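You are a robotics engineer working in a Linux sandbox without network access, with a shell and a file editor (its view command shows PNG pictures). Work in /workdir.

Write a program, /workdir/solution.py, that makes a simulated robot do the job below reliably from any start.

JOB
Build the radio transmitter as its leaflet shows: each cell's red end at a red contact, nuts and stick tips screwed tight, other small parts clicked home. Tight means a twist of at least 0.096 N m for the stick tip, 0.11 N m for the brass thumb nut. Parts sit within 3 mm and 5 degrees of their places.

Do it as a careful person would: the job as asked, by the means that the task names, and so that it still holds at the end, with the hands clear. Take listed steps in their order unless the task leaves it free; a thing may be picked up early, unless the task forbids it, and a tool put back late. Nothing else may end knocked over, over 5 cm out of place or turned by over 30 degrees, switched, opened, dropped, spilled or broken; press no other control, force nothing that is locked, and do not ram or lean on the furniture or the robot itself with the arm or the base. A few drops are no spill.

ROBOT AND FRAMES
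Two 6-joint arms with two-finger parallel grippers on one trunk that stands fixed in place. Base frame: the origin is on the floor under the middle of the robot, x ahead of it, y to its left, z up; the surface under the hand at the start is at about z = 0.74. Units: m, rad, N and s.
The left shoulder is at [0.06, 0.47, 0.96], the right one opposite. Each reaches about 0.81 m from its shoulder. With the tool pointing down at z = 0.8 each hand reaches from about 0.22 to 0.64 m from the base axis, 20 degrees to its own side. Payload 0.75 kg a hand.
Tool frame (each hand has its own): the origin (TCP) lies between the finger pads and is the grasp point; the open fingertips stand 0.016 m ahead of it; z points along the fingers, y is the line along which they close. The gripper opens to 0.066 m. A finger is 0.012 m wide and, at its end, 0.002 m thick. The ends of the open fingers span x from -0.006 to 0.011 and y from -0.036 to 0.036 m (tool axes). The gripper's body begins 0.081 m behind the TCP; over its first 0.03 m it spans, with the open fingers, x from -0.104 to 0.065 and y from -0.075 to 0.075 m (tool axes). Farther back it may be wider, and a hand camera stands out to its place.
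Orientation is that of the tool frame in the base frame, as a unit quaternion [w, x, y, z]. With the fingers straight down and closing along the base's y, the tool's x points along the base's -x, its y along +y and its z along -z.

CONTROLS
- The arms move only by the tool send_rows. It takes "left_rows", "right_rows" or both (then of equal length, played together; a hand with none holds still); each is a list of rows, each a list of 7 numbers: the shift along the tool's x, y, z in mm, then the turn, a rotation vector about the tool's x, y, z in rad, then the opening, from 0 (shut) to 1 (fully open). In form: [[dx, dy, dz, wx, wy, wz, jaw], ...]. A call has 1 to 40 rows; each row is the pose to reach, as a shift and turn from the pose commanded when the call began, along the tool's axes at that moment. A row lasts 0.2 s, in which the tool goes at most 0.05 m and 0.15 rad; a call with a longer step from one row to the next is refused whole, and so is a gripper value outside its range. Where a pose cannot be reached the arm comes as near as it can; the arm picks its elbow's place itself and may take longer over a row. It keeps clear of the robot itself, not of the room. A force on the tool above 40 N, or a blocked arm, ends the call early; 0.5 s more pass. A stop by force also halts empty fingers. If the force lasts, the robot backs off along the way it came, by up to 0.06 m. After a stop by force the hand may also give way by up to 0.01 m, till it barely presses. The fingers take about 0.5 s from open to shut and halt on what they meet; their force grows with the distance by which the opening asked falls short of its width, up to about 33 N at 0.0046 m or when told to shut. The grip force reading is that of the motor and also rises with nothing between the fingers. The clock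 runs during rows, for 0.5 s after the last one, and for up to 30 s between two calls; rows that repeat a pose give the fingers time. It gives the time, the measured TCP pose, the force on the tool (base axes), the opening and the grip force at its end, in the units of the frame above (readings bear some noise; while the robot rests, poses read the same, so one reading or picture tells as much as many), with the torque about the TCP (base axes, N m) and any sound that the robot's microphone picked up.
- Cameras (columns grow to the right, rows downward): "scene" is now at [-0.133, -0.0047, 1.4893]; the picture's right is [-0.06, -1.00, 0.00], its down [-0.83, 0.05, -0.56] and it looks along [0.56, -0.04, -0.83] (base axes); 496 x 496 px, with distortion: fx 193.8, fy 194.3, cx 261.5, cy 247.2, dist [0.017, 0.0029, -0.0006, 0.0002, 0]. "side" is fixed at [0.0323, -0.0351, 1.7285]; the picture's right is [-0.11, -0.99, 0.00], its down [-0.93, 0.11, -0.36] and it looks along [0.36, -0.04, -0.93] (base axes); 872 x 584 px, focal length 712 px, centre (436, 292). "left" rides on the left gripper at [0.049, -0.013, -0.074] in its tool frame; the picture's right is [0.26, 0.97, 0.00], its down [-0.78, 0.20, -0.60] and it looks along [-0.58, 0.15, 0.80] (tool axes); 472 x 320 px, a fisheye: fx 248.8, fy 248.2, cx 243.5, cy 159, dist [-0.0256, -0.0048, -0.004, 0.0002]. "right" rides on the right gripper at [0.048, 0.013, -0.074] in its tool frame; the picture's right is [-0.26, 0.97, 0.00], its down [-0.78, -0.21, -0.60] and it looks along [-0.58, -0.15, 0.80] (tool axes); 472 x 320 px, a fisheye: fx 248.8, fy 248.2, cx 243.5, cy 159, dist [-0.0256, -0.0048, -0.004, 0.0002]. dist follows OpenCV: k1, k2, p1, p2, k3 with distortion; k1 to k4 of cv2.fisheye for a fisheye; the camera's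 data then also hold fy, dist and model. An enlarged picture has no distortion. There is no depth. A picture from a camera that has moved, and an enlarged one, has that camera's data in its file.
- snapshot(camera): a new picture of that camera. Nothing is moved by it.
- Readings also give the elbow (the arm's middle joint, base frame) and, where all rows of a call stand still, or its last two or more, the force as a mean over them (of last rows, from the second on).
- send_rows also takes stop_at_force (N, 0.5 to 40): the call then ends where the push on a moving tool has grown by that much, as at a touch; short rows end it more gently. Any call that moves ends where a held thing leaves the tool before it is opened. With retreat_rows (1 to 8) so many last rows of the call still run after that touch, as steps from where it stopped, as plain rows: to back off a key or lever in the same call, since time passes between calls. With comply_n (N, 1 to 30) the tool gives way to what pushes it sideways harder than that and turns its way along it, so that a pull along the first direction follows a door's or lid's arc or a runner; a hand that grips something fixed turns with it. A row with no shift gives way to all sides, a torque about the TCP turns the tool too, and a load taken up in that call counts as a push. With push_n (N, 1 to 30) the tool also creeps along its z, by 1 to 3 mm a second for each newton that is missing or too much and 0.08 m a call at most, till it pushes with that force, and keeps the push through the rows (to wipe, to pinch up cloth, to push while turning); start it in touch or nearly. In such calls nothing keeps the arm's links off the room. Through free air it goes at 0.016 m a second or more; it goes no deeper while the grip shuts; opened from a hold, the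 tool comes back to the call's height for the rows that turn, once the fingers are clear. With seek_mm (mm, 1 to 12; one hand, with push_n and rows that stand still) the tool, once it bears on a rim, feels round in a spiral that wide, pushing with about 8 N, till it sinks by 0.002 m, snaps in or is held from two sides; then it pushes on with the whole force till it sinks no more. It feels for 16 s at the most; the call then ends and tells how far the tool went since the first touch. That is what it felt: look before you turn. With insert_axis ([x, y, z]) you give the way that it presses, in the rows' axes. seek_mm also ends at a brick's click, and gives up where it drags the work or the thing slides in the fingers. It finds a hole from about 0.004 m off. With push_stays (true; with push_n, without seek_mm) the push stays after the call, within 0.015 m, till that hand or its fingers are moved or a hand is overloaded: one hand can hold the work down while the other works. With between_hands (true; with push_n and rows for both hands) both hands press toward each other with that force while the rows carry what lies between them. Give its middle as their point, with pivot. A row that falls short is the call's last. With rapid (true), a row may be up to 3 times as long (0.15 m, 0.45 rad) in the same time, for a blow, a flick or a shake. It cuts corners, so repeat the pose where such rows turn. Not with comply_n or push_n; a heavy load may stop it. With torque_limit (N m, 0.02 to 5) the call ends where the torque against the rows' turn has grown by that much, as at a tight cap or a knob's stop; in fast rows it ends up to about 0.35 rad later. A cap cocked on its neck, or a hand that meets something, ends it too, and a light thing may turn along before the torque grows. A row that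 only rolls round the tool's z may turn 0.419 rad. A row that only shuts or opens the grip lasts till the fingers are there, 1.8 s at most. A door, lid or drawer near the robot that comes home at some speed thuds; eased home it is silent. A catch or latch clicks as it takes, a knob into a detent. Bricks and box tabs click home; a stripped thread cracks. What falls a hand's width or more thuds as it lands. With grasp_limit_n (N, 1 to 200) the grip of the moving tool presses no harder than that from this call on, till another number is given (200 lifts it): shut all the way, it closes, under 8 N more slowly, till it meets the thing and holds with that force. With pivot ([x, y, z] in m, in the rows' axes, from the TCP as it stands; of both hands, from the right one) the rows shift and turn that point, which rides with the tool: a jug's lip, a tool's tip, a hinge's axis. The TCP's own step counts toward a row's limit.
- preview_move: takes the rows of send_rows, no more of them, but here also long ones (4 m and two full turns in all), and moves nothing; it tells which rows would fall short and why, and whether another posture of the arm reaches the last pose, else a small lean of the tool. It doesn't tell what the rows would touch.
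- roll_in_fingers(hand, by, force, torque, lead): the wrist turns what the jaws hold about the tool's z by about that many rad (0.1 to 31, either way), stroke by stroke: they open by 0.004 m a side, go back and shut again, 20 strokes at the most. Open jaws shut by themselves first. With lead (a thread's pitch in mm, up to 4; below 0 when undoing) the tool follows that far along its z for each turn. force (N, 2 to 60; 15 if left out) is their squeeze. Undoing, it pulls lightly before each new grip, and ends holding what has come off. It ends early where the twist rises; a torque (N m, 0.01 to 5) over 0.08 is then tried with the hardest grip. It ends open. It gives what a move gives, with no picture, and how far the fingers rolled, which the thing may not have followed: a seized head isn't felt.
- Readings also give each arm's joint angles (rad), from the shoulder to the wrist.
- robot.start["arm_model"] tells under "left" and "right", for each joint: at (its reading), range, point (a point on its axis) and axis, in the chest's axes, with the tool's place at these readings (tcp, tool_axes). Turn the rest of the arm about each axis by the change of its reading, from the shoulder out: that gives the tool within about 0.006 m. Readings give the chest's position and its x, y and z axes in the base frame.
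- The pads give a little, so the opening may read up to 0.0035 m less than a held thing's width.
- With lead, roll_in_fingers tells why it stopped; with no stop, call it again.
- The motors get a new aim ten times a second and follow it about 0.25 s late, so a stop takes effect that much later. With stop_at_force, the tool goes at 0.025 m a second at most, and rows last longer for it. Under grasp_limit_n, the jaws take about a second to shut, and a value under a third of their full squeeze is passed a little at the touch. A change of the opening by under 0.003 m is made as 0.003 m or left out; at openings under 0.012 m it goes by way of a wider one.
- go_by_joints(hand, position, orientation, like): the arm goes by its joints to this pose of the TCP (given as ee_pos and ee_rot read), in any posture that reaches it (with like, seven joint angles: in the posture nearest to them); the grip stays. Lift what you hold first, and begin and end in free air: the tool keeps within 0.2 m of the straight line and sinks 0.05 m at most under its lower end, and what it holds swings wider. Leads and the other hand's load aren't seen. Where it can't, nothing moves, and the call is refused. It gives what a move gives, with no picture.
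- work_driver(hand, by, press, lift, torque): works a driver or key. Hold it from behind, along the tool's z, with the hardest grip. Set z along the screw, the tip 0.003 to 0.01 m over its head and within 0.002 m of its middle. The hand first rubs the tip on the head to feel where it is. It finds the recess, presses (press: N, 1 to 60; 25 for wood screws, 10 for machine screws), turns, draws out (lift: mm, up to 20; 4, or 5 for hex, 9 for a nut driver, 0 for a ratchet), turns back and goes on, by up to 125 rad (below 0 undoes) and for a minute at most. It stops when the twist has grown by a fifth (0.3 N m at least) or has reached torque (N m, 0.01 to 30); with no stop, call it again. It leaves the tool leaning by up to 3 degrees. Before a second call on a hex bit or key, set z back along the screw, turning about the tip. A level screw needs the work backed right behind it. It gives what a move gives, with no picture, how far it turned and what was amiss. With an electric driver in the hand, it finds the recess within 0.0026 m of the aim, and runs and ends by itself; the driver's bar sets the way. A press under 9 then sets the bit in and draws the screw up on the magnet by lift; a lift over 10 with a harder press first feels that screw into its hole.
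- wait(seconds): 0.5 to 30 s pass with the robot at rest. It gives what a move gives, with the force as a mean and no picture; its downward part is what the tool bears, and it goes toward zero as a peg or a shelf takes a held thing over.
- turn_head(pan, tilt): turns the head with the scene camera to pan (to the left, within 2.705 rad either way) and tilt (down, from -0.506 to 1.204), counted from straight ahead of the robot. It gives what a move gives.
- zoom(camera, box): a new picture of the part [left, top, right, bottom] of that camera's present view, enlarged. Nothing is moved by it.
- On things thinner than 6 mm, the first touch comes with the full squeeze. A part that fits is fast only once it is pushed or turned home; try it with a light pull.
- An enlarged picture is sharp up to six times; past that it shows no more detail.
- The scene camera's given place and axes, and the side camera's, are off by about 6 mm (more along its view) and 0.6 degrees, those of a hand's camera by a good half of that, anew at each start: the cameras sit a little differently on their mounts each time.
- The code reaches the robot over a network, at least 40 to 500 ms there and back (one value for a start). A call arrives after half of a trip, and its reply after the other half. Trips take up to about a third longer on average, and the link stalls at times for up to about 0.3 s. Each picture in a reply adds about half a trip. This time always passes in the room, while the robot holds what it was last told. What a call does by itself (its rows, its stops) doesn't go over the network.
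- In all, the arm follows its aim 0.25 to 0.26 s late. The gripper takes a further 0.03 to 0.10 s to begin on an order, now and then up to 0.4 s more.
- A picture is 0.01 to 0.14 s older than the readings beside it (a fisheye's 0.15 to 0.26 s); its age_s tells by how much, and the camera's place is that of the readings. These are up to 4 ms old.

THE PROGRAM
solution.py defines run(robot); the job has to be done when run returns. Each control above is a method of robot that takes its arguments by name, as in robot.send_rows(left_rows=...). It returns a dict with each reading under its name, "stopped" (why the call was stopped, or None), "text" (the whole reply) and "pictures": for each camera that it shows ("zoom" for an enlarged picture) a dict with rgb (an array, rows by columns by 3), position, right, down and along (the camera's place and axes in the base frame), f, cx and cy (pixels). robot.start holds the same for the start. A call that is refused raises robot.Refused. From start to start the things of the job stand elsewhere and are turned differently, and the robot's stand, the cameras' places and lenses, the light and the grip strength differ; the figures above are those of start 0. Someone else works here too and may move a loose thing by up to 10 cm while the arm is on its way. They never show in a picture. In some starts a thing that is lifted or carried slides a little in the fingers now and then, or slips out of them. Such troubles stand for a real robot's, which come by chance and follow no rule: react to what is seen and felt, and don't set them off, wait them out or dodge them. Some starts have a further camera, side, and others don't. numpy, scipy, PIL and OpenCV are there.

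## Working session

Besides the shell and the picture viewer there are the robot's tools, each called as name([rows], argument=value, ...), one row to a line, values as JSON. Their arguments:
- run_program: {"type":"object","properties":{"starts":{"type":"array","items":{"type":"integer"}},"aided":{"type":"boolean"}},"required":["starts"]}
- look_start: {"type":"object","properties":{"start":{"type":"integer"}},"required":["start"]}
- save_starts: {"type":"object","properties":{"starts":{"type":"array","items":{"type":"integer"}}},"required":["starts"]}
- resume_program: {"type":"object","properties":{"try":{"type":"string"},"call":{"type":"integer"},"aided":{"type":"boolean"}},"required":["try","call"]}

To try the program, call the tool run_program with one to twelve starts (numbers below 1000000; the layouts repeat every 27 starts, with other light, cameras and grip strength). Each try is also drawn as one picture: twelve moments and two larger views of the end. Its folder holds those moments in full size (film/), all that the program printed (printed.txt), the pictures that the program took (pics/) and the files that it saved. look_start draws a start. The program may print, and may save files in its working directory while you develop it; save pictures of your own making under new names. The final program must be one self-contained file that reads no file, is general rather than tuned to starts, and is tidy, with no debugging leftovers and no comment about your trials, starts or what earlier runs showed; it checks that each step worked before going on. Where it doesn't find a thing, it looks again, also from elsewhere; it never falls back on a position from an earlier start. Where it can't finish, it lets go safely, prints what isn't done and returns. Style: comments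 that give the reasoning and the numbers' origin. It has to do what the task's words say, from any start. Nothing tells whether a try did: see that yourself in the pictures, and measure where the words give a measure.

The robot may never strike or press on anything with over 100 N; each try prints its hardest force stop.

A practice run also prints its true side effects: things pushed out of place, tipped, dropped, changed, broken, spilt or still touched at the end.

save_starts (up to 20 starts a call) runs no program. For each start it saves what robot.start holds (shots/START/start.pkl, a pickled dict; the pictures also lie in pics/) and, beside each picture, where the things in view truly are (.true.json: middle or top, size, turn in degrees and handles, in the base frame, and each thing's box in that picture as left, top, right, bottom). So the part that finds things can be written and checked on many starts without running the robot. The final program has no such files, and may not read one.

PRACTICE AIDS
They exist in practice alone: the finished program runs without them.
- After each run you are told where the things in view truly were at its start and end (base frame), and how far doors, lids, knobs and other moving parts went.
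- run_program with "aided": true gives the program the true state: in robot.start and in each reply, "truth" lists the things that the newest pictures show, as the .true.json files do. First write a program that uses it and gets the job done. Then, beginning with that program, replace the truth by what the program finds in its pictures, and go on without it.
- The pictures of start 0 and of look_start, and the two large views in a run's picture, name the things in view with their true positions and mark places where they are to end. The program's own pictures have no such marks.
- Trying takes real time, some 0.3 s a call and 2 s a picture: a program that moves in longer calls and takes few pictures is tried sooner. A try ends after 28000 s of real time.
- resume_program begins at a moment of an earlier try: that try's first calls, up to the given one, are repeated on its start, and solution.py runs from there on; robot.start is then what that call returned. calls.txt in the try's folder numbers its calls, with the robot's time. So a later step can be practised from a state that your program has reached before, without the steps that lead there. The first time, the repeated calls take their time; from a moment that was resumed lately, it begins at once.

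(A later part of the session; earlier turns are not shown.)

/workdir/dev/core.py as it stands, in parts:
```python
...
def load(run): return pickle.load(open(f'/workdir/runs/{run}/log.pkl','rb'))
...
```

run_program(starts=[324,352,380,409,437,465,493,510])

```text
start 324: the program ran to its end; ended at 3611 s after 2350 calls; force stops 0; side effects: none; picture: runs/054_start324/film.png
truly, at the start (base frame, m): stick unit middle [0.496, -0.273, 0.776], turned -136.0 degrees; stick unit middle [0.566, -0.212, 0.776], turned -177.0 degrees; transmitter cover middle [0.51, 0.185, 0.773], turned 0.0 degrees; lithium cell middle [0.337, 0.114, 0.757], turned -77.0 degrees; stick tip middle [0.349, -0.157, 0.754], turned 111.0 degrees; trim knob middle [0.584, 0.046, 0.756], turned 93.0 degrees; brass thumb nut middle [0.297, -0.303, 0.754], turned -154.0 degrees; lithium cell middle [0.372, 0.259, 0.757], turned 41.0 degrees; stick tip middle [0.32, -0.215, 0.758], turned -90.0 degrees; trim knob middle [0.527, -0.156, 0.756], turned -172.0 degrees; brass thumb nut middle [0.37, -0.265, 0.754], turned -90.0 degrees; display module middle [0.273, -0.13, 0.754], turned 31.0 degrees; radio module middle [0.587, -0.104, 0.76], turned -40.0 degrees; transmitter aerial middle [0.435, -0.275, 0.794], turned -90.0 degrees; folded club t-shirt middle [0.43, -0.468, 0.771], turned -89.0 degrees; folded club t-shirt middle [0.438, -0.463, 0.75], turned -91.0 degrees
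truly, at the end (base frame, m): stick unit middle [0.47, 0.029, 0.782], turned 1.0 degrees; stick unit middle [0.474, -0.075, 0.782], turned -179.0 degrees; transmitter cover middle [0.465, -0.023, 0.779], turned -88.0 degrees; lithium cell middle [0.423, -0.066, 0.766], turned -87.0 degrees; stick tip middle [0.47, 0.029, 0.814], turned -164.0 degrees; trim knob middle [0.515, 0.026, 0.797], turned 141.0 degrees; brass thumb nut middle [0.469, 0.061, 0.794], turned -159.0 degrees; lithium cell middle [0.42, 0.016, 0.766], turned -88.0 degrees; stick tip middle [0.474, -0.075, 0.814], turned -35.0 degrees; trim knob middle [0.518, -0.07, 0.797], turned 166.0 degrees; brass thumb nut middle [0.475, -0.107, 0.794], turned -21.0 degrees; display module middle [0.454, -0.023, 0.774], turned -87.0 degrees; radio module middle [0.508, -0.022, 0.776], turned -88.0 degrees; transmitter aerial middle [0.508, -0.022, 0.835], turned 11.0 degrees; dusting brush middle [0.34, 0.465, 0.783], turned -90.0 degrees; alcohol bottle middle [0.445, 0.47, 0.788], turned -90.0 degrees
Doubtful: the display seems 1.0 mm and 4 degrees off, though it is fast.
The transmitter is built.

start 352: the program ran to its end; ended at 4473 s after 2407 calls; force stops 0; side effects: none; picture: runs/054_start352/film.png
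truly, at the start (base frame, m): stick unit middle [0.595, -0.07, 0.776], turned -98.0 degrees; stick unit middle [0.592, -0.288, 0.776], turned -64.0 degrees; transmitter cover middle [0.51, 0.185, 0.773], turned 0.0 degrees; lithium cell middle [0.286, 0.205, 0.757], turned 4.0 degrees; stick tip middle [0.32, -0.17, 0.758], turned -90.0 degrees; trim knob middle [0.594, -0.137, 0.756], turned -74.0 degrees; brass thumb nut middle [0.34, -0.299, 0.754], turned -76.0 degrees; lithium cell middle [0.331, 0.087, 0.757], turned -3.0 degrees; stick tip middle [0.431, -0.189, 0.755], turned 29.0 degrees; trim knob middle [0.571, -0.22, 0.756], turned -157.0 degrees; brass thumb nut middle [0.475, -0.287, 0.754], turned -162.0 degrees; display module middle [0.357, -0.219, 0.757], turned 34.0 degrees; radio module middle [0.513, -0.146, 0.76], turned 124.0 degrees; transmitter aerial middle [0.435, -0.275, 0.794], turned -90.0 degrees; grey project board middle [0.455, -0.02, 0.75], turned -90.0 degrees; transmitter case middle [0.485, -0.02, 0.773], turned -90.0 degrees
truly, at the end (base frame, m): stick unit middle [0.483, 0.022, 0.782], turned 89.0 degrees; stick unit middle [0.483, -0.082, 0.782], turned 89.0 degrees; transmitter cover middle [0.477, -0.03, 0.779], turned -90.0 degrees; lithium cell middle [0.433, -0.071, 0.766], turned -90.0 degrees; stick tip middle [0.483, -0.082, 0.814], turned -41.0 degrees; trim knob middle [0.528, 0.018, 0.797], turned -130.0 degrees; brass thumb nut middle [0.483, -0.114, 0.794], turned 9.0 degrees; lithium cell middle [0.433, 0.011, 0.766], turned -90.0 degrees; stick tip middle [0.483, 0.022, 0.814], turned 125.0 degrees; trim knob middle [0.528, -0.078, 0.797], turned 146.0 degrees; brass thumb nut middle [0.483, 0.054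, 0.794], turned -86.0 degrees; display module middle [0.465, -0.03, 0.774], turned -90.0 degrees; radio module middle [0.519, -0.03, 0.776], turned -90.0 degrees; transmitter aerial middle [0.519, -0.03, 0.835], turned -142.0 degrees; dusting brush middle [0.34, 0.465, 0.783], turned -90.0 degrees; alcohol bottle middle [0.445, 0.47, 0.788], turned -90.0 degrees
The transmitter is built.

start 380: the program ran to its end; ended at 4456 s after 2329 calls; force stops 0; side effects: none; picture: runs/054_start380/film.png
truly, at the start (base frame, m): stick unit middle [0.489, -0.251, 0.776], turned -31.0 degrees; stick unit middle [0.636, -0.289, 0.774], turned 9.0 degrees; transmitter cover middle [0.51, 0.185, 0.773], turned 0.0 degrees; lithium cell middle [0.307, 0.139, 0.757], turned -27.0 degrees; stick tip middle [0.322, -0.14, 0.754], turned 161.0 degrees; trim knob middle [0.36, -0.231, 0.756], turned 113.0 degrees; brass thumb nut middle [0.276, -0.233, 0.748], turned 134.0 degrees; lithium cell middle [0.393, 0.249, 0.757], turned 117.0 degrees; stick tip middle [0.32, -0.215, 0.758], turned -90.0 degrees; trim knob middle [0.363, 0.11, 0.756], turned -80.0 degrees; brass thumb nut middle [0.385, -0.274, 0.754], turned 8.0 degrees; display module middle [0.275, -0.09, 0.749], turned 72.0 degrees; radio module middle [0.523, -0.181, 0.76], turned -85.0 degrees; transmitter aerial middle [0.435, -0.275, 0.794], turned -90.0 degrees; grey project board middle [0.455, -0.02, 0.75], turned -90.0 degrees; transmitter case middle [0.485, -0.02, 0.773], turned -90.0 degrees
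truly, at the end (base frame, m): stick unit middle [0.484, -0.075, 0.782], turned -91.0 degrees; stick unit middle [0.484, 0.029, 0.782], turned 89.0 degrees; transmitter cover middle [0.478, -0.023, 0.779], turned -90.0 degrees; lithium cell middle [0.434, 0.018, 0.766], turned -91.0 degrees; stick tip middle [0.484, 0.029, 0.814], turned 138.0 degrees; trim knob middle [0.529, -0.071, 0.797], turned 155.0 degrees; brass thumb nut middle [0.484, 0.061, 0.794], turned -2.0 degrees; lithium cell middle [0.434, -0.064, 0.766], turned -90.0 degrees; stick tip middle [0.484, -0.075, 0.814], turned -174.0 degrees; trim knob middle [0.529, 0.025, 0.797], turned -42.0 degrees; brass thumb nut middle [0.484, -0.107, 0.794], turned 61.0 degrees; display module middle [0.466, -0.023, 0.774], turned -90.0 degrees; radio module middle [0.52, -0.023, 0.776], turned -90.0 degrees; transmitter aerial middle [0.52, -0.023, 0.835], turned 1.0 degrees; dusting brush middle [0.34, 0.465, 0.783], turned -90.0 degrees; alcohol bottle middle [0.445, 0.47, 0.788], turned -90.0 degrees
The transmitter is built.

start 409: the program ran to its end; ended at 4563 s after 2838 calls; force stops 0; side effects: none; picture: runs/054_start409/film.png
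truly, at the start (base frame, m): stick unit middle [0.592, -0.149, 0.776], turned 18.0 degrees; stick unit middle [0.58, -0.267, 0.776], turned -94.0 degrees; transmitter cover middle [0.479, 0.205, 0.773], turned 1.0 degrees; lithium cell middle [0.34, 0.097, 0.757], turned -36.0 degrees; stick tip middle [0.294, -0.181, 0.755], turned 35.0 degrees; trim knob middle [0.425, -0.143, 0.756], turned 23.0 degrees; brass thumb nut middle [0.311, -0.288, 0.754], turned -160.0 degrees; lithium cell middle [0.36, 0.195, 0.757], turned 90.0 degrees; stick tip middle [0.362, -0.247, 0.755], turned 149.0 degrees; trim knob middle [0.263, -0.14, 0.749], turned -90.0 degrees; brass thumb nut middle [0.481, -0.286, 0.754], turned -169.0 degrees; display module middle [0.516, -0.227, 0.757], turned 53.0 degrees; radio module middle [0.587, 0.026, 0.76], turned -72.0 degrees; transmitter aerial middle [0.435, -0.275, 0.794], turned -90.0 degrees; grey project board middle [0.455, -0.02, 0.75], turned -90.0 degrees; transmitter case middle [0.485, -0.02, 0.773], turned -90.0 degrees
truly, at the end (base frame, m): stick unit middle [0.481, 0.026, 0.782], turned -91.0 degrees; stick unit middle [0.48, -0.078, 0.782], turned -92.0 degrees; transmitter cover middle [0.474, -0.026, 0.779], turned -91.0 degrees; lithium cell middle [0.43, 0.015, 0.767], turned -91.0 degrees; stick tip middle [0.481, 0.026, 0.814], turned -83.0 degrees; trim knob middle [0.525, -0.075, 0.797], turned -50.0 degrees; brass thumb nut middle [0.479, -0.11, 0.794], turned 114.0 degrees; lithium cell middle [0.43, -0.067, 0.766], turned -90.0 degrees; stick tip middle [0.48, -0.078, 0.814], turned 101.0 degrees; trim knob middle [0.526, 0.021, 0.797], turned 53.0 degrees; brass thumb nut middle [0.481, 0.058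, 0.794], turned 80.0 degrees; display module middle [0.462, -0.026, 0.773], turned -90.0 degrees; radio module middle [0.516, -0.027, 0.776], turned -90.0 degrees; transmitter aerial middle [0.431, -0.228, 0.76], turned 38.0 degrees; dusting brush middle [0.34, 0.465, 0.783], turned -90.0 degrees; alcohol bottle middle [0.445, 0.47, 0.788], turned -90.0 degrees
Not done: 1 x aerial. The last trouble: the grip on the aerial is 7 mm wide, not 13.

start 437: the program ran to its end; ended at 3721 s after 2350 calls; force stops 0; side effects: none; picture: runs/054_start437/film.png
truly, at the start (base frame, m): stick unit middle [0.367, -0.138, 0.776], turned -87.0 degrees; stick unit middle [0.593, -0.294, 0.776], turned 115.0 degrees; transmitter cover middle [0.51, 0.185, 0.773], turned 0.0 degrees; lithium cell middle [0.322, 0.115, 0.757], turned -3.0 degrees; stick tip middle [0.421, -0.141, 0.755], turned 28.0 degrees; trim knob middle [0.31, 0.069, 0.756], turned 84.0 degrees; brass thumb nut middle [0.308, -0.27, 0.754], turned 20.0 degrees; lithium cell middle [0.36, 0.195, 0.757], turned 90.0 degrees; stick tip middle [0.288, -0.205, 0.755], turned -176.0 degrees; trim knob middle [0.31, -0.141, 0.756], turned 174.0 degrees; brass thumb nut middle [0.473, -0.247, 0.754], turned 21.0 degrees; display module middle [0.293, -0.039, 0.757], turned 89.0 degrees; radio module middle [0.534, -0.201, 0.76], turned -3.0 degrees; transmitter aerial middle [0.435, -0.275, 0.794], turned -90.0 degrees; grey project board middle [0.455, -0.02, 0.75], turned -90.0 degrees; transmitter case middle [0.485, -0.02, 0.773], turned -90.0 degrees
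truly, at the end (base frame, m): stick unit middle [0.48, 0.034, 0.782], turned -90.0 degrees; stick unit middle [0.481, -0.07, 0.782], turned -90.0 degrees; transmitter cover middle [0.475, -0.017, 0.779], turned -89.0 degrees; lithium cell middle [0.43, 0.023, 0.766], turned -90.0 degrees; stick tip middle [0.481, -0.07, 0.814], turned 71.0 degrees; trim knob middle [0.526, -0.065, 0.797], turned 95.0 degrees; brass thumb nut middle [0.482, -0.102, 0.794], turned 159.0 degrees; lithium cell middle [0.431, -0.059, 0.766], turned -89.0 degrees; stick tip middle [0.48, 0.034, 0.814], turned 176.0 degrees; trim knob middle [0.525, 0.031, 0.797], turned 179.0 degrees; brass thumb nut middle [0.479, 0.066, 0.794], turned -138.0 degrees; display module middle [0.462, -0.018, 0.774], turned -89.0 degrees; radio module middle [0.516, -0.017, 0.776], turned 91.0 degrees; transmitter aerial middle [0.516, -0.017, 0.835], turned 2.0 degrees; dusting brush middle [0.34, 0.465, 0.783], turned -90.0 degrees; alcohol bottle middle [0.445, 0.47, 0.788], turned -90.0 degrees
The transmitter is built.

start 465: the program ran to its end; ended at 3702 s after 2317 calls; force stops 0; side effects: none; picture: runs/054_start465/film.png
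truly, at the start (base frame, m): stick unit middle [0.595, -0.107, 0.776], turned 72.0 degrees; stick unit middle [0.593, -0.184, 0.776], turned -71.0 degrees; transmitter cover middle [0.523, 0.187, 0.773], turned 173.0 degrees; lithium cell middle [0.286, 0.154, 0.757], turned -22.0 degrees; stick tip middle [0.368, -0.13, 0.755], turned -32.0 degrees; trim knob middle [0.288, 0.04, 0.756], turned 56.0 degrees; brass thumb nut middle [0.391, -0.305, 0.754], turned -30.0 degrees; lithium cell middle [0.336, 0.045, 0.757], turned 73.0 degrees; stick tip middle [0.385, -0.185, 0.755], turned 100.0 degrees; trim knob middle [0.595, -0.272, 0.756], turned -178.0 degrees; brass thumb nut middle [0.481, -0.241, 0.754], turned -108.0 degrees; display module middle [0.54, -0.306, 0.757], turned -151.0 degrees; radio module middle [0.278, -0.108, 0.758], turned 2.0 degrees; transmitter aerial middle [0.435, -0.275, 0.794], turned -90.0 degrees; grey project board middle [0.455, -0.02, 0.75], turned -90.0 degrees; transmitter case middle [0.485, -0.02, 0.773], turned -90.0 degrees
truly, at the end (base frame, m): stick unit middle [0.499, 0.003, 0.782], turned -11.0 degrees; stick unit middle [0.481, -0.099, 0.782], turned -11.0 degrees; transmitter cover middle [0.484, -0.047, 0.779], turned -100.0 degrees; lithium cell middle [0.433, -0.08, 0.766], turned -99.0 degrees; stick tip middle [0.499, 0.003, 0.814], turned 165.0 degrees; trim knob middle [0.526, -0.103, 0.797], turned 32.0 degrees; brass thumb nut middle [0.504, 0.035, 0.794], turned 112.0 degrees; lithium cell middle [0.447, 0.001, 0.766], turned -100.0 degrees; stick tip middle [0.481, -0.099, 0.814], turned 176.0 degrees; trim knob middle [0.542, -0.008, 0.797], turned -97.0 degrees; brass thumb nut middle [0.475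, -0.131, 0.794], turned -9.0 degrees; display module middle [0.472, -0.045, 0.773], turned -100.0 degrees; radio module middle [0.525, -0.054, 0.776], turned -100.0 degrees; transmitter aerial middle [0.525, -0.054, 0.835], turned -129.0 degrees; dusting brush middle [0.34, 0.465, 0.783], turned -90.0 degrees; alcohol bottle middle [0.445, 0.47, 0.788], turned -90.0 degrees
The transmitter is built.

start 493: the program ran to its end; ended at 4086 s after 2486 calls; force stops 0; side effects: none; picture: runs/054_start493/film.png
truly, at the start (base frame, m): stick unit middle [0.446, -0.166, 0.776], turned -11.0 degrees; stick unit middle [0.588, -0.276, 0.776], turned -91.0 degrees; transmitter cover middle [0.51, 0.185, 0.773], turned 0.0 degrees; lithium cell middle [0.306, 0.119, 0.757], turned -107.0 degrees; stick tip middle [0.295, -0.156, 0.755], turned 62.0 degrees; trim knob middle [0.265, -0.071, 0.748], turned -90.0 degrees; brass thumb nut middle [0.3, -0.287, 0.754], turned 56.0 degrees; lithium cell middle [0.337, 0.204, 0.757], turned -1.0 degrees; stick tip middle [0.3, -0.232, 0.755], turned 126.0 degrees; trim knob middle [0.51, -0.234, 0.756], turned 22.0 degrees; brass thumb nut middle [0.442, -0.311, 0.754], turned 112.0 degrees; display module middle [0.582, -0.009, 0.757], turned 91.0 degrees; radio module middle [0.437, -0.234, 0.76], turned 35.0 degrees; transmitter aerial middle [0.435, -0.275, 0.794], turned -90.0 degrees; grey project board middle [0.455, -0.02, 0.75], turned -90.0 degrees; transmitter case middle [0.485, -0.02, 0.773], turned -90.0 degrees
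truly, at the end (base frame, m): stick unit middle [0.453, 0.028, 0.782], turned 7.0 degrees; stick unit middle [0.466, -0.075, 0.782], turned -84.0 degrees; transmitter cover middle [0.454, -0.024, 0.779], turned -83.0 degrees; lithium cell middle [0.405, 0.011, 0.766], turned -83.0 degrees; stick tip middle [0.453, 0.028, 0.814], turned -158.0 degrees; trim knob middle [0.499, 0.03, 0.797], turned 41.0 degrees; brass thumb nut middle [0.449, 0.06, 0.794], turned -119.0 degrees; lithium cell middle [0.415, -0.07, 0.767], turned -82.0 degrees; stick tip middle [0.466, -0.075, 0.814], turned 176.0 degrees; trim knob middle [0.511, -0.066, 0.797], turned -21.0 degrees; brass thumb nut middle [0.47, -0.107, 0.794], turned 43.0 degrees; display module middle [0.442, -0.026, 0.773], turned 97.0 degrees; radio module middle [0.496, -0.019, 0.776], turned -83.0 degrees; transmitter aerial middle [0.496, -0.019, 0.835], turned -134.0 degrees; dusting brush middle [0.34, 0.465, 0.783], turned -90.0 degrees; flux jar middle [0.345, 0.365, 0.765], turned -90.0 degrees
The transmitter is built.

start 510: the program ran to its end; ended at 3877 s after 2470 calls; force stops 0; side effects: none; picture: runs/054_start510/film.png
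truly, at the start (base frame, m): stick unit middle [0.608, -0.206, 0.776], turned 98.0 degrees; stick unit middle [0.67, -0.34, 0.776], turned 46.0 degrees; transmitter cover middle [0.56, 0.135, 0.773], turned 0.0 degrees; lithium cell middle [0.338, 0.107, 0.757], turned 92.0 degrees; stick tip middle [0.376, -0.192, 0.755], turned 85.0 degrees; trim knob middle [0.52, -0.358, 0.756], turned 105.0 degrees; brass thumb nut middle [0.36, -0.299, 0.754], turned -54.0 degrees; lithium cell middle [0.393, 0.072, 0.757], turned -23.0 degrees; stick tip middle [0.37, -0.265, 0.758], turned -90.0 degrees; trim knob middle [0.553, -0.285, 0.756], turned 24.0 degrees; brass thumb nut middle [0.433, -0.348, 0.754], turned -133.0 degrees; display module middle [0.453, -0.266, 0.757], turned 175.0 degrees; radio module middle [0.39, -0.019, 0.76], turned 144.0 degrees; transmitter aerial middle [0.485, -0.325, 0.794], turned -90.0 degrees; flux jar middle [0.395, 0.315, 0.765], turned -90.0 degrees; grey project board middle [0.505, -0.07, 0.75], turned -90.0 degrees
truly, at the end (base frame, m): stick unit middle [0.499, -0.002, 0.782], turned -176.0 degrees; stick unit middle [0.508, -0.106, 0.782], turned -176.0 degrees; transmitter cover middle [0.497, -0.055, 0.779], turned -85.0 degrees; lithium cell middle [0.457, -0.099, 0.766], turned -85.0 degrees; stick tip middle [0.499, -0.002, 0.814], turned 84.0 degrees; trim knob middle [0.552, -0.098, 0.797], turned 0.0 degrees; brass thumb nut middle [0.51, -0.138, 0.794], turned -139.0 degrees; lithium cell middle [0.45, -0.017, 0.766], turned -85.0 degrees; stick tip middle [0.508, -0.106, 0.814], turned 160.0 degrees; trim knob middle [0.544, -0.002, 0.797], turned -59.0 degrees; brass thumb nut middle [0.496, 0.03, 0.794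], turned -11.0 degrees; display module middle [0.485, -0.055, 0.773], turned -85.0 degrees; radio module middle [0.539, -0.051, 0.776], turned 95.0 degrees; transmitter aerial middle [0.539, -0.051, 0.835], turned -133.0 degrees; dusting brush middle [0.39, 0.415, 0.783], turned -90.0 degrees; alcohol bottle middle [0.495, 0.42, 0.788], turned -90.0 degrees
The transmitter is built.
```

```bash
cd /workdir; ls runs/054_start409/pics | wc -l; ls runs/054_start409/pics | tail -5; cat /tmp/i2.py; tail -420 runs/054_start409/calls.txt | awk '{print $4}' | uniq -c | awk '{printf "%s×%s ", $1, $2}' | cut -c1-1500; cat src/25_finding.py
```

```text
888
942_zoom.png
971_zoom.json
971_zoom.png
998_zoom.json
998_zoom.png
exec(open('/workdir/dev/core2.py').read())
import json
def pics(run):
    out=[]
    for f in sorted(glob.glob(f'/workdir/runs/{run}*/pics/*.png'),key=lambda f:int(f.split('/')[-1].split('_')[0])):
        c=json.load(open(f[:-3]+'json')); c['file']=f; out.append(c)
    return out
def rd(c): return {**c,'rgb':cv2.imread(c['file'])[...,::-1].copy()}
class Fake:
    def __init__(s,P): s.P=P; s.k=0
    def turn_head(s,**k): pass
    def nxt(s,tag):
        while tag not in s.P[s.k]['file'].split('/')[-1] or s.P[s.k]['file'].split('/')[-1].startswith('000'): s.k+=1
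        s.k+=1; return rd(s.P[s.k-1])
    def snapshot(s,camera): return dict(pictures=dict(scene=s.nxt('scene')))
    def zoom(s,camera,box): return dict(pictures=dict(zoom=s.nxt('zoom')))
def bench(run):
    P=pics(run); B=Job.__new__(Job); B.robot=Fake(P); B.hands=[]; B.fitted=[]; B.refuted=[]; B.loose=[]; B.case=IDENTITY
    B.find_board(); B.find_leaflet()
    eye=np.array(B.lens['position'])
    heads=[k for k,c in enumerate(P) if 'zoom' in c['file'] and np.linalg.norm(np.array(c['position'])-eye)<0.01]
    return B,P,heads
if __name__=='__main__':
    trace.quiet=()
    B,P,heads=bench('049_start209'); print(len(heads))
    B.robot.k=heads[5]; v=B.panorama(); B.take_stock(v,[KNOB])
    B.robot.k=heads[-3]; v=B.panorama()
    B.case=pose((-2,-10,0),about_z(-6*DEG)); B.loose=[]
    for k in LEAFLET[:6]:
        for s in k.seats: B.fitted.append(Part(k,s))
    B.fitted.append(Part(KNOB,KNOB.seats[1]))
    B.take_stock(v,[KNOB])
    cv2.imwrite('/tmp/m.png',v.rgb[...,::-1])
3×send_rows 1×zoom 8×send_rows 1×zoom 1×send_rows 2×wait 1×go_by_joints 1×send_rows 1×go_by_joints 1×send_rows 3×zoom 2×send_rows 1×zoom 3×send_rows 1×zoom 3×send_rows 1×zoom 6×send_rows 2×wait 4×send_rows 1×go_by_joints 1×send_rows 3×zoom 2×send_rows 1×zoom 3×send_rows 1×zoom 4×send_rows 1×zoom 5×send_rows 2×wait 4×send_rows 1×go_by_joints 1×send_rows 3×zoom 3×send_rows 1×zoom 3×send_rows 1×zoom 5×send_rows 1×zoom 6×send_rows 2×wait 4×send_rows 1×go_by_joints 1×send_rows 3×zoom 2×send_rows 1×zoom 3×send_rows 1×zoom 6×send_rows 1×zoom 7×send_rows 2×wait 4×send_rows 1×go_by_joints 1×send_rows 3×zoom 2×send_rows 1×zoom 3×send_rows 1×zoom 4×send_rows 1×zoom 6×send_rows 2×wait 4×send_rows 1×go_by_joints 1×send_rows 3×zoom 3×send_rows 1×zoom 5×send_rows 1×zoom 6×send_rows 1×zoom 6×send_rows 2×wait 4×send_rows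 1×go_by_joints 1×send_rows 3×zoom 2×send_rows 1×zoom 3×send_rows 1×zoom 5×send_rows 1×zoom 7×send_rows 2×wait 4×send_rows 1×go_by_joints 1×send_rows 3×zoom 3×send_rows 1×zoom 3×send_rows 1×zoom 6×send_rows 1×zoom 9×send_rows 2×wait 4×send_rows 1×go_by_joints 1×send_rows 3×zoom 2×send_rows 1×zoom 3×send_rows 1×zoom 3×send_rows 1×zoom 6×send_rows 2×wait 4×send_rows 1×go_by_joints 1×send_rows 3×zoom 2×send_rows 1×zoom 3×send_rows 1×zoom 5×send_rows 1×zoom 7×send_rows 2×wait 4×send_rows 1×go_by_joints 1×send_rows 3×zoom 2×send_rows 1×zoom 3×send_rows 1×zoom 5×send_rows 1×zoom 6×send_rows 2×wait 4×send_rows 1×go_by_joints 1×send_rows 3×zoom 2×send_rows 1×zoom 3×send_rows 1×zoom 3×
# ----------------------------------------------------------------------------------------------
# Finding a part by its colours, in any attitude, before its edges give the exact pose.
# ----------------------------------------------------------------------------------------------

# Each colour is a ray in the plane of log(R / G) and log(B / G): its bearing and half width in
# degrees, and the distance from grey at which it begins. The grey-blue board lies at (-0.11, 0.09).
HUES = dict(purple=(72, 22, 0.24), red=(0, 16, 0.4), orange=(-44, 21, 0.33), gold=(-79, 14, 0.2),
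            lime=(-112, 17, 0.13), green=(-158, 14, 0.5), teal=(176, 11, 0.28), blue=(130, 22, 0.33))


def colour_maps(view, backdrop):
    """How well each pixel fits each paint, from 0 to 1."""
    log = np.log(view.smooth + 12)
    a, b, light = log[..., 0] - log[..., 1], log[..., 2] - log[..., 1], view.smooth.mean(2)
    # Exposure and colour cast vary, so both are judged against the board where enough of it shows.
    board = (backdrop.paint == PAINT['board']) & (np.hypot(a + 0.11, b - 0.09) < 0.2)
    if board.sum() > 2000:
        a, b, light = a - np.median(a[board]) - 0.11, b - np.median(b[board]) + 0.09, light / np.percentile(light[board], 60)
    else:
        light = light / 115
    bearing, strength = np.arctan2(b, a) / DEG, np.hypot(a, b)
    maps = {name: ramp(np.abs((bearing - middle + 180) % 360 - 180), half + 3, half - 3)
            * ramp(strength, 0.8 * least, 1.2 * least) for name, (middle, half, least) in HUES.items()}
    plain = 1 - np.max(list(maps.values()), axis=0)
    maps.update(black=plain * ramp(light, 0.8, 0.6), white=plain * (0.4 + 0.6 * ramp(light, 1.05, 1.35)),
                hole=ramp(light, 0.7, 0.4), metal=0.6 * plain, chrome=0.3 + 0.3 * plain)
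    # A lamp's glare on the display's glass speaks neither for it nor against it.
    maps['lime'] = np.maximum(maps['lime'], 0.5 * ramp(view.smooth.min(2), 190, 220))
    return maps


@functools.cache
class Looks:
    """A part from 160 sides: for each, points spread evenly over its outline's area, and their paints."""

    def __init__(self, kind, points=110):
        mesh, self.middle, self.radius = kind.mesh, kind.middle, kind.radius
        z, a = np.linspace(-0.994, 0.994, 160), np.arange(160) * np.pi * (3 - np.sqrt(5))
        self.sides = np.c_[np.sqrt(1 - z ** 2) * np.cos(a), np.sqrt(1 - z ** 2) * np.sin(a), z]
        self.corners = kind.corners[np.unique((kind.corners @ self.sides.T).argmax(0))] - self.middle
        self.points, self.paints, self.areas, rng = [], [], [], np.random.default_rng(0)
        view = View(np.zeros((64, 64, 3)), 31 * 1000 / self.radius, 31.5, 31.5, None)
        for side in self.sides:
            view.T = pose(self.middle + 1000 * side, swing(EZ, -side))
            drawing = Drawing(view, [(mesh, np.eye(4))])
            rows, columns = np.nonzero(drawing.owner >= 0)
            self.areas.append(len(rows) * (self.radius / 31) ** 2)
            some = ((np.arange(points) + rng.random(points)) * len(rows) / points).astype(int)
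            rows, columns = rows[some], columns[some]
            rays = np.c_[(np.c_[columns, rows] - view.centre) / view.f, np.ones(points)]
            self.points.append(apply(view.T, rays / drawing.nearness[rows, columns][:, None]) - self.middle)
            self.paints.append(drawing.paint[rows, columns])
        self.points, self.areas = np.array(self.points, np.float32), np.array(self.areas)
        self.used, paints = np.unique(self.paints, return_inverse=True)
        self.paints = paints.reshape(len(self.sides), points)


class Evidence:
    """What one view says for and against a part at a given pose near a point."""

    def __init__(self, view, maps, backdrop, looks, near):
        self.view, self.looks = view, looks
        depth = apply(inv(view.T), near)[2]
        self.scale = view.f / depth
        half = int(self.scale * (2 * looks.radius + 15))
        middle = np.clip(np.round(view.project(near)).astype(int), 0, np.array(view.size) - 1)
        self.corner = np.maximum(middle - half, 0)
        box = np.s_[self.corner[1]:middle[1] + half + 1, self.corner[0]:middle[0] + half + 1]
        hidden = backdrop.nearness[box] > 1 / max(depth - looks.radius, 10)
        self.gains = []
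        for paint in looks.used:
            name = list(PAINTS)[paint]
            gain = 2 * maps[name][box] - 1 if name in maps else np.zeros(hidden.shape, np.float32)
            # The colour of a known thing is no sign of the part, nor is the lack of it behind one.
            known = cv2.dilate((backdrop.paint[box] == paint).astype(np.uint8), np.ones((5, 5))) > 0
            self.gains.append(np.where(hidden, 0, np.where(known, np.minimum(gain, 0), gain)).astype(np.float32))
        self.blur(0.3)

    def blur(self, mm):
        self.blurred = np.pad([cv2.GaussianBlur(g, (0, 0), mm * self.scale) for g in self.gains], ((0, 0), (1, 1), (1, 1)))

    def weigh(self, middles, turns):
        """For many poses: the mean gain over the outline, and its area."""
        view, looks = self.view, self.looks
        side = (np.einsum('nij,ni->nj', turns, view.T[:3, 3] - middles) @ looks.sides.T).argmax(1)
        to_camera = (view.T[:3, :3].T @ turns).astype(np.float32)
        c = looks.points[side] @ to_camera.transpose(0, 2, 1) + apply(inv(view.T), middles)[:, None].astype(np.float32)
        pixels = (view.f * c[..., :2] / c[..., 2:] + (view.centre - self.corner + 1.5)).astype(np.int32)
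        rows, columns = (np.clip(pixels[..., 1 - k], 0, self.blurred.shape[1 + k] - 1) for k in (0, 1))
        return self.blurred[looks.paints[side], rows, columns].mean(1), looks.areas[side]


def unsteadiness(kind, turns):
    """The angle between each attitude and the nearest in which the part stands or lies still on the level."""
    up = turns[..., 2, :]
    tilts = np.array([0] + [max(rest) for rest in kind.rests]) * DEG
    angle = np.abs(np.arccos(up[..., 2:].clip(-1, 1)) - tilts).min(-1)
    return np.maximum(angle, np.arccos(np.abs(up).max(-1).clip(0, 1))) if kind.symmetry else angle


def colour_merit(kind, evidence, ground, middles, turns, lenience=0.0):
    """The share of a typical outline that is rightly coloured, less the share that is wrongly so."""
    looks = Looks(kind)
    merit = np.mean([(gain + lenience) * area for gain, area in (e.weigh(middles, turns) for e in evidence)], axis=0)
    # A loose part neither sinks into the ground nor floats over it. It seldom leans, which helps a single view.
    corners = looks.corners @ turns.transpose(0, 2, 1) + middles[:, None]
    sunk = (ground.under(corners, -3) - corners[..., 2]).max(1)
    afloat = (corners[..., 2] - ground.under(corners, 3)).min(1)
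    return (merit / looks.areas.mean() - 0.004 * np.maximum(sunk - 1, 0) ** 2 - 0.002 * np.maximum(afloat - 1, 0) ** 2
            - 0.12 / len(evidence) ** 2 * ramp(unsteadiness(kind, turns), 0, 20 * DEG))


def colour_poses(kind, evidence, ground, near, guess=None, most=3):
    """The distinct poses that best explain the colours round a point, best first.

    With several views the point is about the part's middle; with one it is any spot of its colour.
    With a guess, the part leans up to about 25 degrees from that pose, on the same footing.
    """
    looks, rng, doubt = Looks(kind), np.random.default_rng(0), min(4 + 0.2 * kind.radius, 10)
    rests = Rotation.from_euler('xy', [UPRIGHT] + kind.rests, degrees=True).as_matrix()
    turns = np.concatenate([Rotation.random(1000 if len(evidence) == 1 else 4000, random_state=0).as_matrix(),
                            about_z(rng.uniform(0, 2 * np.pi, 3000)) @ rests[rng.integers(len(rests), size=3000)]])
    middles = near + rng.normal(size=(len(turns), 3)) * (0.3 if len(evidence) == 1 else 0.7) * doubt
    if guess is not None:
        turns = Rotation.from_rotvec(rng.normal(size=(1500, 3)) * 12 * DEG).as_matrix() @ guess[:3, :3]
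        middles = guess[:3, 3] + turns @ kind.middle + rng.normal(size=(len(turns), 3)) * (1.5, 1.5, 0)
    elif len(evidence) == 1:
        coloured = looks.points[looks.used[looks.paints] == PAINT[kind.colour]]
        middles -= np.einsum('nij,nj->ni', turns, rng.choice(coloured, len(turns)))
        # One view tells no distance; the part lies where the line of sight sets it on the ground.
        sight = unit(near - evidence[0].view.T[:3, 3])
        middles += np.outer(ground.under(near, -8) - (turns[:, 2] @ looks.corners.T).min(1) - middles[:, 2], sight / sight[2])
    keep = 60
    for step in (1.0, 0.8, 0.6, 0.45, 0.35, 0.25, 0.18, 0.12, 0.08):
        for e in evidence:
            e.blur(max(0.4 * step * doubt, 0.3))
        # Blur dilutes a colour, which must not favour the poses with the smallest outline.
        merit = colour_merit(kind, evidence, ground, middles, turns, max(0.6 * step - 0.1, 0))
        # Each line of descent goes on by itself, so that different attitudes stay in the race.
        best = np.argsort(-merit)[:keep] if step == 1 else merit.reshape(-1, 20).argmax(1) + 20 * np.arange(len(merit) // 20)
        best = best[np.argsort(-merit[best])[:keep]]
        found, keep = (middles[best], turns[best]), max(int(0.8 * keep), 16)
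        jolt = rng.normal(size=(len(best), 20, 6)) * step * rng.uniform(0.2, 1, (len(best), 20, 1))
        jolt[:, 0], jolt[:, :10, 2:5] = 0, 0            # half of the jolts only slide and spin on the level
        middles = (found[0][:, None] + doubt * jolt[..., :3]).reshape(-1, 3)
        turns = (Rotation.from_rotvec(min(0.35, 1.2 * doubt / kind.radius) * jolt[..., 3:].reshape(-1, 3)).as_matrix()
                 @ np.repeat(found[1], 20, 0))
    poses = []
    for middle, turn in zip(*found):
        T = pose(middle - turn @ kind.middle, turn)
        if all(mismatch(T, other, kind.symmetry)[1] > 25 * DEG for other in poses):
            poses.append(T)
    return poses[:most]


def colour_spots(view, maps, backdrop, ground, kind):
    """Points on the table near which the kind's colour shows and no known thing accounts for it, likeliest first."""
    known = np.isin(backdrop.paint, [PAINT[name] for name in PAINTS if name not in ('table', 'board', 'wood', 'mat')
                                     and (name == kind.colour or kind.colour == 'black')])
    scale = view.f / np.linalg.norm(view.T[:3, 3] - view.on_level(view.centre, 0))
    shown = maps[kind.colour] * (cv2.dilate(known.astype(np.uint8), np.ones((int(4 * scale) | 1,) * 2)) == 0)
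    size = scale * min(0.25 * np.sqrt(Looks(kind).areas.mean()), 9)
    # A spot stands out from what is round it, unlike a shirt of the same colour.
    response = cv2.GaussianBlur(shown, (0, 0), size) - cv2.blur(shown, (int(12 * size),) * 2)
    rows, columns = np.nonzero((response > 0.08) & (response == cv2.dilate(response, np.ones((int(4 * size) | 1,) * 2))))
    spots = []
    for k in np.argsort(-response[rows, columns]):
        # The line of sight ends where it comes within half a part's height of the ground.
        line = np.array([view.on_level((columns[k], rows[k]), z) for z in range(70, -10, -2)])
        spot = line[np.argmax(line[:, 2] - ground.under(line, -8) <= min(kind.middle[2], 25))]
        if -255 < spot[0] < 260 and abs(spot[1]) < 335:
            spots.append(spot)
    return spots


def nearest_twin(T, like, symmetry):
    """Of the poses that look the same as T (symmetry: how many per turn about z, 0 if round), the one nearest to like."""
    R = T[:3, :3].T @ like[:3, :3]
    spin = np.arctan2(R[1, 0] - R[0, 1], R[0, 0] + R[1, 1])
    if symmetry:
        spin = np.round(spin * symmetry / (2 * np.pi)) * 2 * np.pi / symmetry
    return T @ pose(R=about_z(spin))


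def mismatch(T, U, symmetry):
    """The distance and the angle between two poses of a part."""
    g = gap(nearest_twin(T, U, symmetry), U)
    return np.linalg.norm(g[:3]), np.linalg.norm(g[3:])


@dataclass
class Shot:
    """A view with its colour maps and a drawing of the known things in it."""
    view: View
    backdrop: Drawing

    def __post_init__(self):
        self.maps = colour_maps(self.view, self.backdrop)

    def evidence(self, kind, near):
        return Evidence(self.view, self.maps, self.backdrop, Looks(kind), near)


def fit_in(shots, mesh, T, cov, play=0.0, seek=True):
    return align([shot.view for shot in shots], mesh, T, cov, [shot.backdrop for shot in shots], play, seek)


def merit_of(kind, shots, ground, T):
    middle = apply(T, kind.middle)
    return colour_merit(kind, [shot.evidence(kind, middle) for shot in shots], ground, middle[None], T[None, :3, :3])[0]


def spill(kind, shot, T):
    """The share of a ring round a part that has its colour as well. A twin beside it fills an eighth, a cloth far more."""
    middle = apply(T, kind.middle)
    across = swing(EZ, unit(middle - shot.view.T[:3, 3])) @ about_z(np.arange(0, 360, 10) * DEG) @ EX
    pixels = shot.view.project(middle + (kind.radius + np.arange(4, 21, 4))[:, None, None] * across)
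    coloured = (shot.maps[kind.colour] > 0.6) & (shot.backdrop.paint != PAINT[kind.colour])
    return sample(coloured.astype(np.float32), pixels).mean()


def ribbing(view, T, z):
    """How much the brightness ripples round the near side of a stick tip, z mm from its holed end."""
    x, y, _ = apply(inv(T), view.T[:3, 3])
    a = np.arctan2(y, x) + np.linspace(-0.8, 0.8, 33)
    bands = np.array([ring(6.4 * np.c_[np.cos(a), np.sin(a)], z + dz) for dz in (-1, 0, 1)])
    return np.abs(np.diff(tone(sample(view.smooth, view.project(apply(T, bands)))).mean((0, 2)), 2)).mean()


def at_rest(kind, ground, T, eye):
    """The nearest pose in which the part stands or lies flat on the ground, moved along a line of sight."""
    R, middle = T[:3, :3], apply(T, kind.middle)
    up = min(np.vstack([np.eye(3), -np.eye(3)] if kind.symmetry else [EZ, -EZ, unit(R[2] * (1, 1, 0))]), key=lambda u: -u @ R[2])
    R = swing(R @ up, EZ) @ R
    sight = unit(middle - eye)
    middle = middle + sight / sight[2] * (ground.under(middle, -3) - ((kind.corners - kind.middle) @ R[2]).min() - middle[2])
    return pose(middle - R @ kind.middle, R)


def sharpened(kind, shots, ground, T):
    """A rough pose fitted to the edges: its score (about 1.5 for a good fit) and the pose."""
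    size = 1.5 + 0.04 * kind.radius
    guesses, found = [(T, spread(size, np.degrees(1.3 * size / kind.radius)), 0)], []
    if len(shots) == 1:
        # In one view a tilt is hard to tell from a shift, and most parts do lie flat.
        guesses.append((at_rest(kind, ground, T, shots[0].view.T[:3, 3]),
                        spread([size, size, 0.5], [0.3, 0.3, np.degrees(1.5 * size / kind.radius)]), 0.05))
    for guess, cov, bonus in guesses:
        fit = fit_in(shots, kind.mesh, guess, cov, 0.8 * (len(shots) > 1))
        if kind is TIP and len(shots) > 1:
            # Its two ends have the same outline, but only the upper one is ribbed.
            upper, lower = (sum(ribbing(shot.view, fit.T, z) for shot in shots) for z in (15, 5))
            bonus += 0.3 * (upper - lower) / (upper + lower + 1e-6)
        if kind.colour != 'black':      # which shadows are, too
            bonus -= 4 * max(np.mean([spill(kind, shot, fit.T) for shot in shots]) - 0.12, 0)
        found.append((merit_of(kind, shots, ground, fit.T) + fit.match + bonus, fit.T))
    return max(found, key=lambda f: f[0])


def pose_from(kind, shots, ground, guess):
    """For a part that several views show within about a centimetre of a guess: the best pose,
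    its score, and its lead over the best in another attitude."""
    near = apply(guess, kind.middle)
    poses = [guess]
    if kind is not COVER:
        poses += colour_poses(kind, [shot.evidence(kind, near) for shot in shots], ground, near)
    found = [sharpened(kind, shots, ground, T) for T in poses]
    if kind in (NUT, KNOB, TIP):
        end_for_end = max(found, key=lambda f: f[0])[1] @ about(kind.middle, about_y(np.pi))
        found.append(sharpened(kind, shots, ground, end_for_end))
    score, T = max(found, key=lambda f: f[0])
    return T, score, score - max([other for other, U in found if mismatch(T, U, kind.symmetry)[1] > 25 * DEG], default=0)
```

```bash
cd /workdir && cat > /tmp/m1.py <<'EOF'
import glob,cv2,sys,json,numpy as np
run=sys.argv[1]; lo,hi=int(sys.argv[2]),int(sys.argv[3]); W=int(sys.argv[4]); cols=int(sys.argv[5])
fs=sorted(glob.glob(f'/workdir/runs/{run}/pics/*_zoom.png'),key=lambda f:int(f.split('/')[-1].split('_')[0]))
ims=[]
for f in fs:
    n=int(f.split('/')[-1].split('_')[0]); c=json.load(open(f[:-3]+'json'))
    if lo<=n<=hi and c['position'][2]<1.3:
        im=cv2.resize(cv2.imread(f),(W,W),interpolation=cv2.INTER_AREA); cv2.putText(im,str(n),(4,16),0,0.55,(255,255,0),2); ims.append(im)
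print(len(ims),[int(f.split('/')[-1].split('_')[0]) for f in fs][-3:])
ims=ims[:cols*5]
while len(ims)%cols: ims.append(ims[0]*0)
cv2.imwrite('/tmp/m.png',np.vstack([np.hstack(ims[i:i+cols]) for i in range(0,len(ims),cols)]))
EOF
ls runs/054_start409/pics | sed 's/_.*//' | sort -n | uniq | tail -130 | tr '\n' ' '; python3 /tmp/m1.py 054_start409 2340 2560 240 6
```

```text
2140 2141 2142 2145 2149 2154 2163 2173 2174 2175 2178 2184 2191 2199 2203 2219 2223 2227 2235 2240 2242 2243 2268 2269 2273 2274 2281 2296 2312 2329 2351 2377 2398 2421 2440 2453 2455 2457 2459 2461 2467 2468 2472 2473 2477 2478 2479 2482 2486 2491 2498 2507 2515 2516 2517 2520 2524 2528 2544 2545 2546 2549 2553 2558 2572 2573 2574 2578 2582 2588 2603 2604 2605 2608 2612 2619 2635 2636 2637 2640 2644 2649 2664 2665 2666 2670 2676 2684 2699 2700 2701 2704 2708 2714 2730 2731 2732 2736 2740 2747 2765 2766 2767 2770 2774 2778 2793 2794 2795 2798 2802 2808 2824 2825 2826 2830 2834 2840 2855 2856 2857 2860 2864 2868 2884 2885 2886 2890 2896 2903 25 [2890, 2896, 2903]
```

View /tmp/m.png

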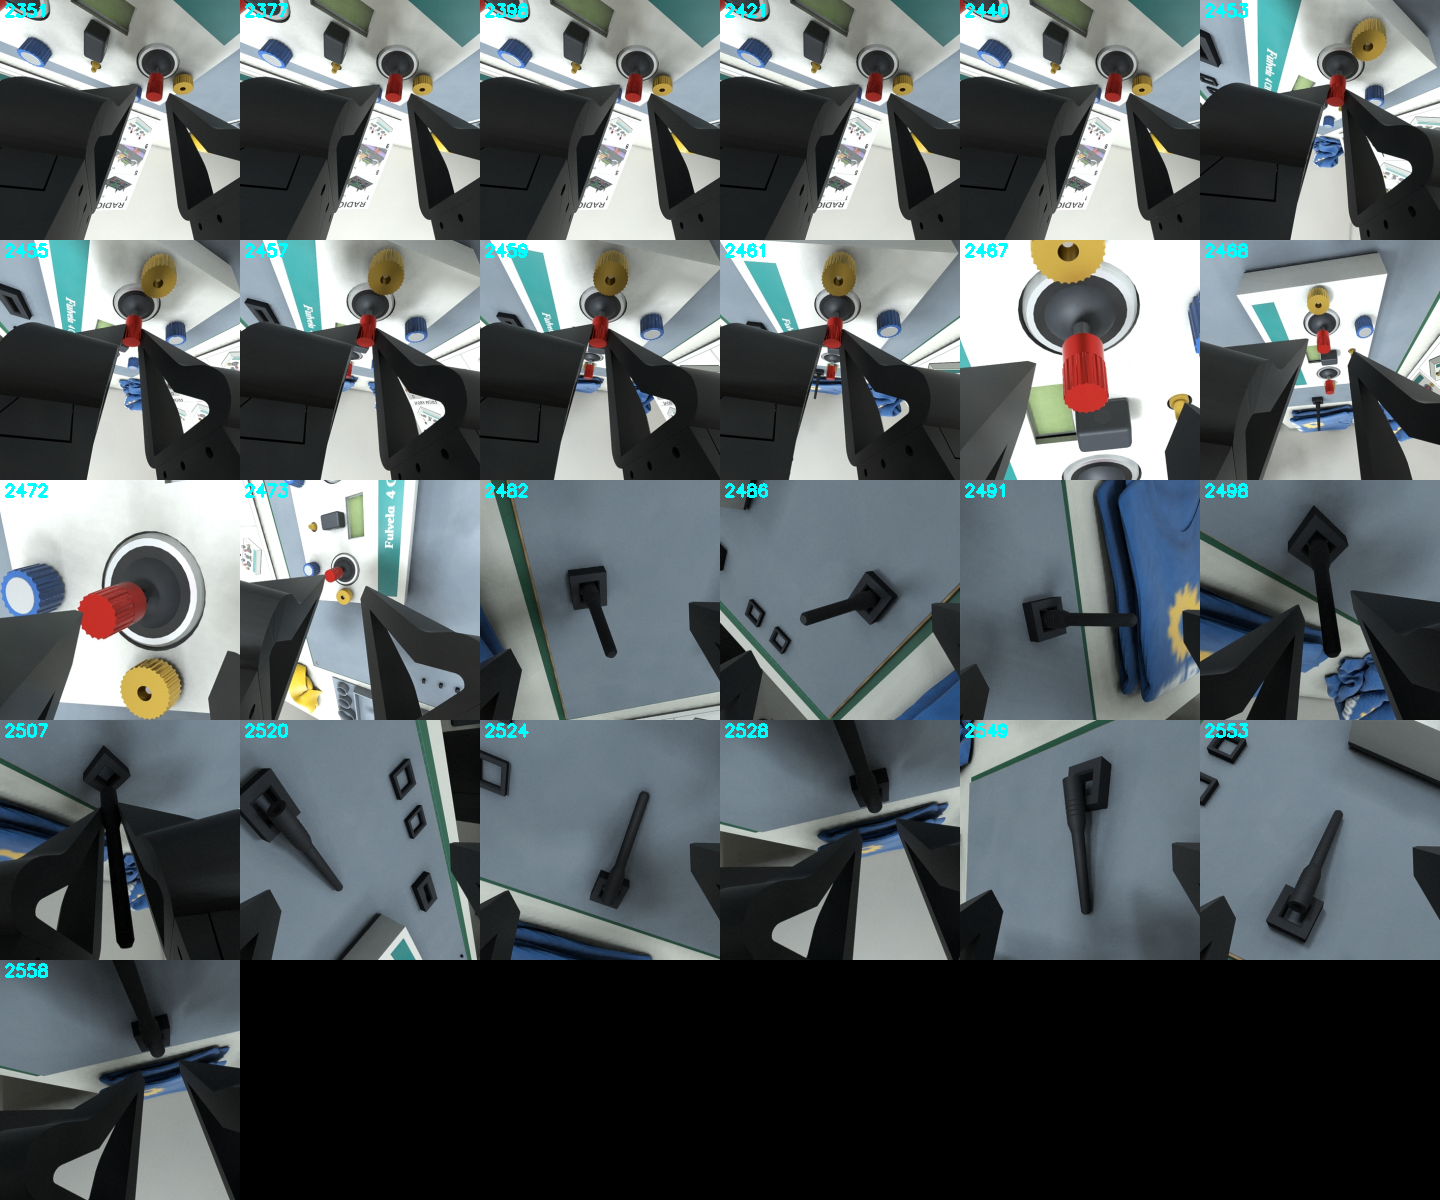

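```bash
cd /workdir && python3 - <<'EOF'
import cv2,numpy as np
ns=[2520,2524,2528,2582,2588,2612,2619,2649,2684,2714,2890,2903]
ims=[]
for n in ns:
    im=cv2.imread(f'runs/054_start409/pics/{n}_zoom.png'); im=(255*(im/255.)**0.55).astype(np.uint8)
    im=cv2.resize(im,(360,360),interpolation=cv2.INTER_AREA); cv2.putText(im,str(n),(4,16),0,0.55,(255,255,0),2); ims.append(im)
cv2.imwrite('/tmp/m.png',np.vstack([np.hstack(ims[i:i+4]) for i in range(0,12,4)]))
EOF
grep -n "zoom" runs/054_start409/calls.txt | sed -n '385,400p'; ls runs/054_start409/pics/*.png | sed 's/.*\///; s/_.*//' | sort -n | awk '$1>2470 && $1<2530' | tr '\n' ' '
```

```text
2542:2542 4114.6 s zoom
2558:2558 4135.8 s zoom
2559:2559 4136.0 s zoom
2560:2560 4136.2 s zoom
2563:2563 4143.2 s zoom
2567:2567 4151.2 s zoom
2572:2572 4159.2 s zoom
2587:2587 4179.0 s zoom
2588:2588 4179.2 s zoom
2589:2589 4179.4 s zoom
2593:2593 4189.1 s zoom
2599:2599 4199.8 s zoom
2606:2606 4211.5 s zoom
2621:2621 4231.5 s zoom
2622:2622 4231.7 s zoom
2623:2623 4231.9 s zoom
2472 2473 2477 2478 2479 2482 2486 2491 2498 2507 2515 2516 2517 2520 2524 2528 
```

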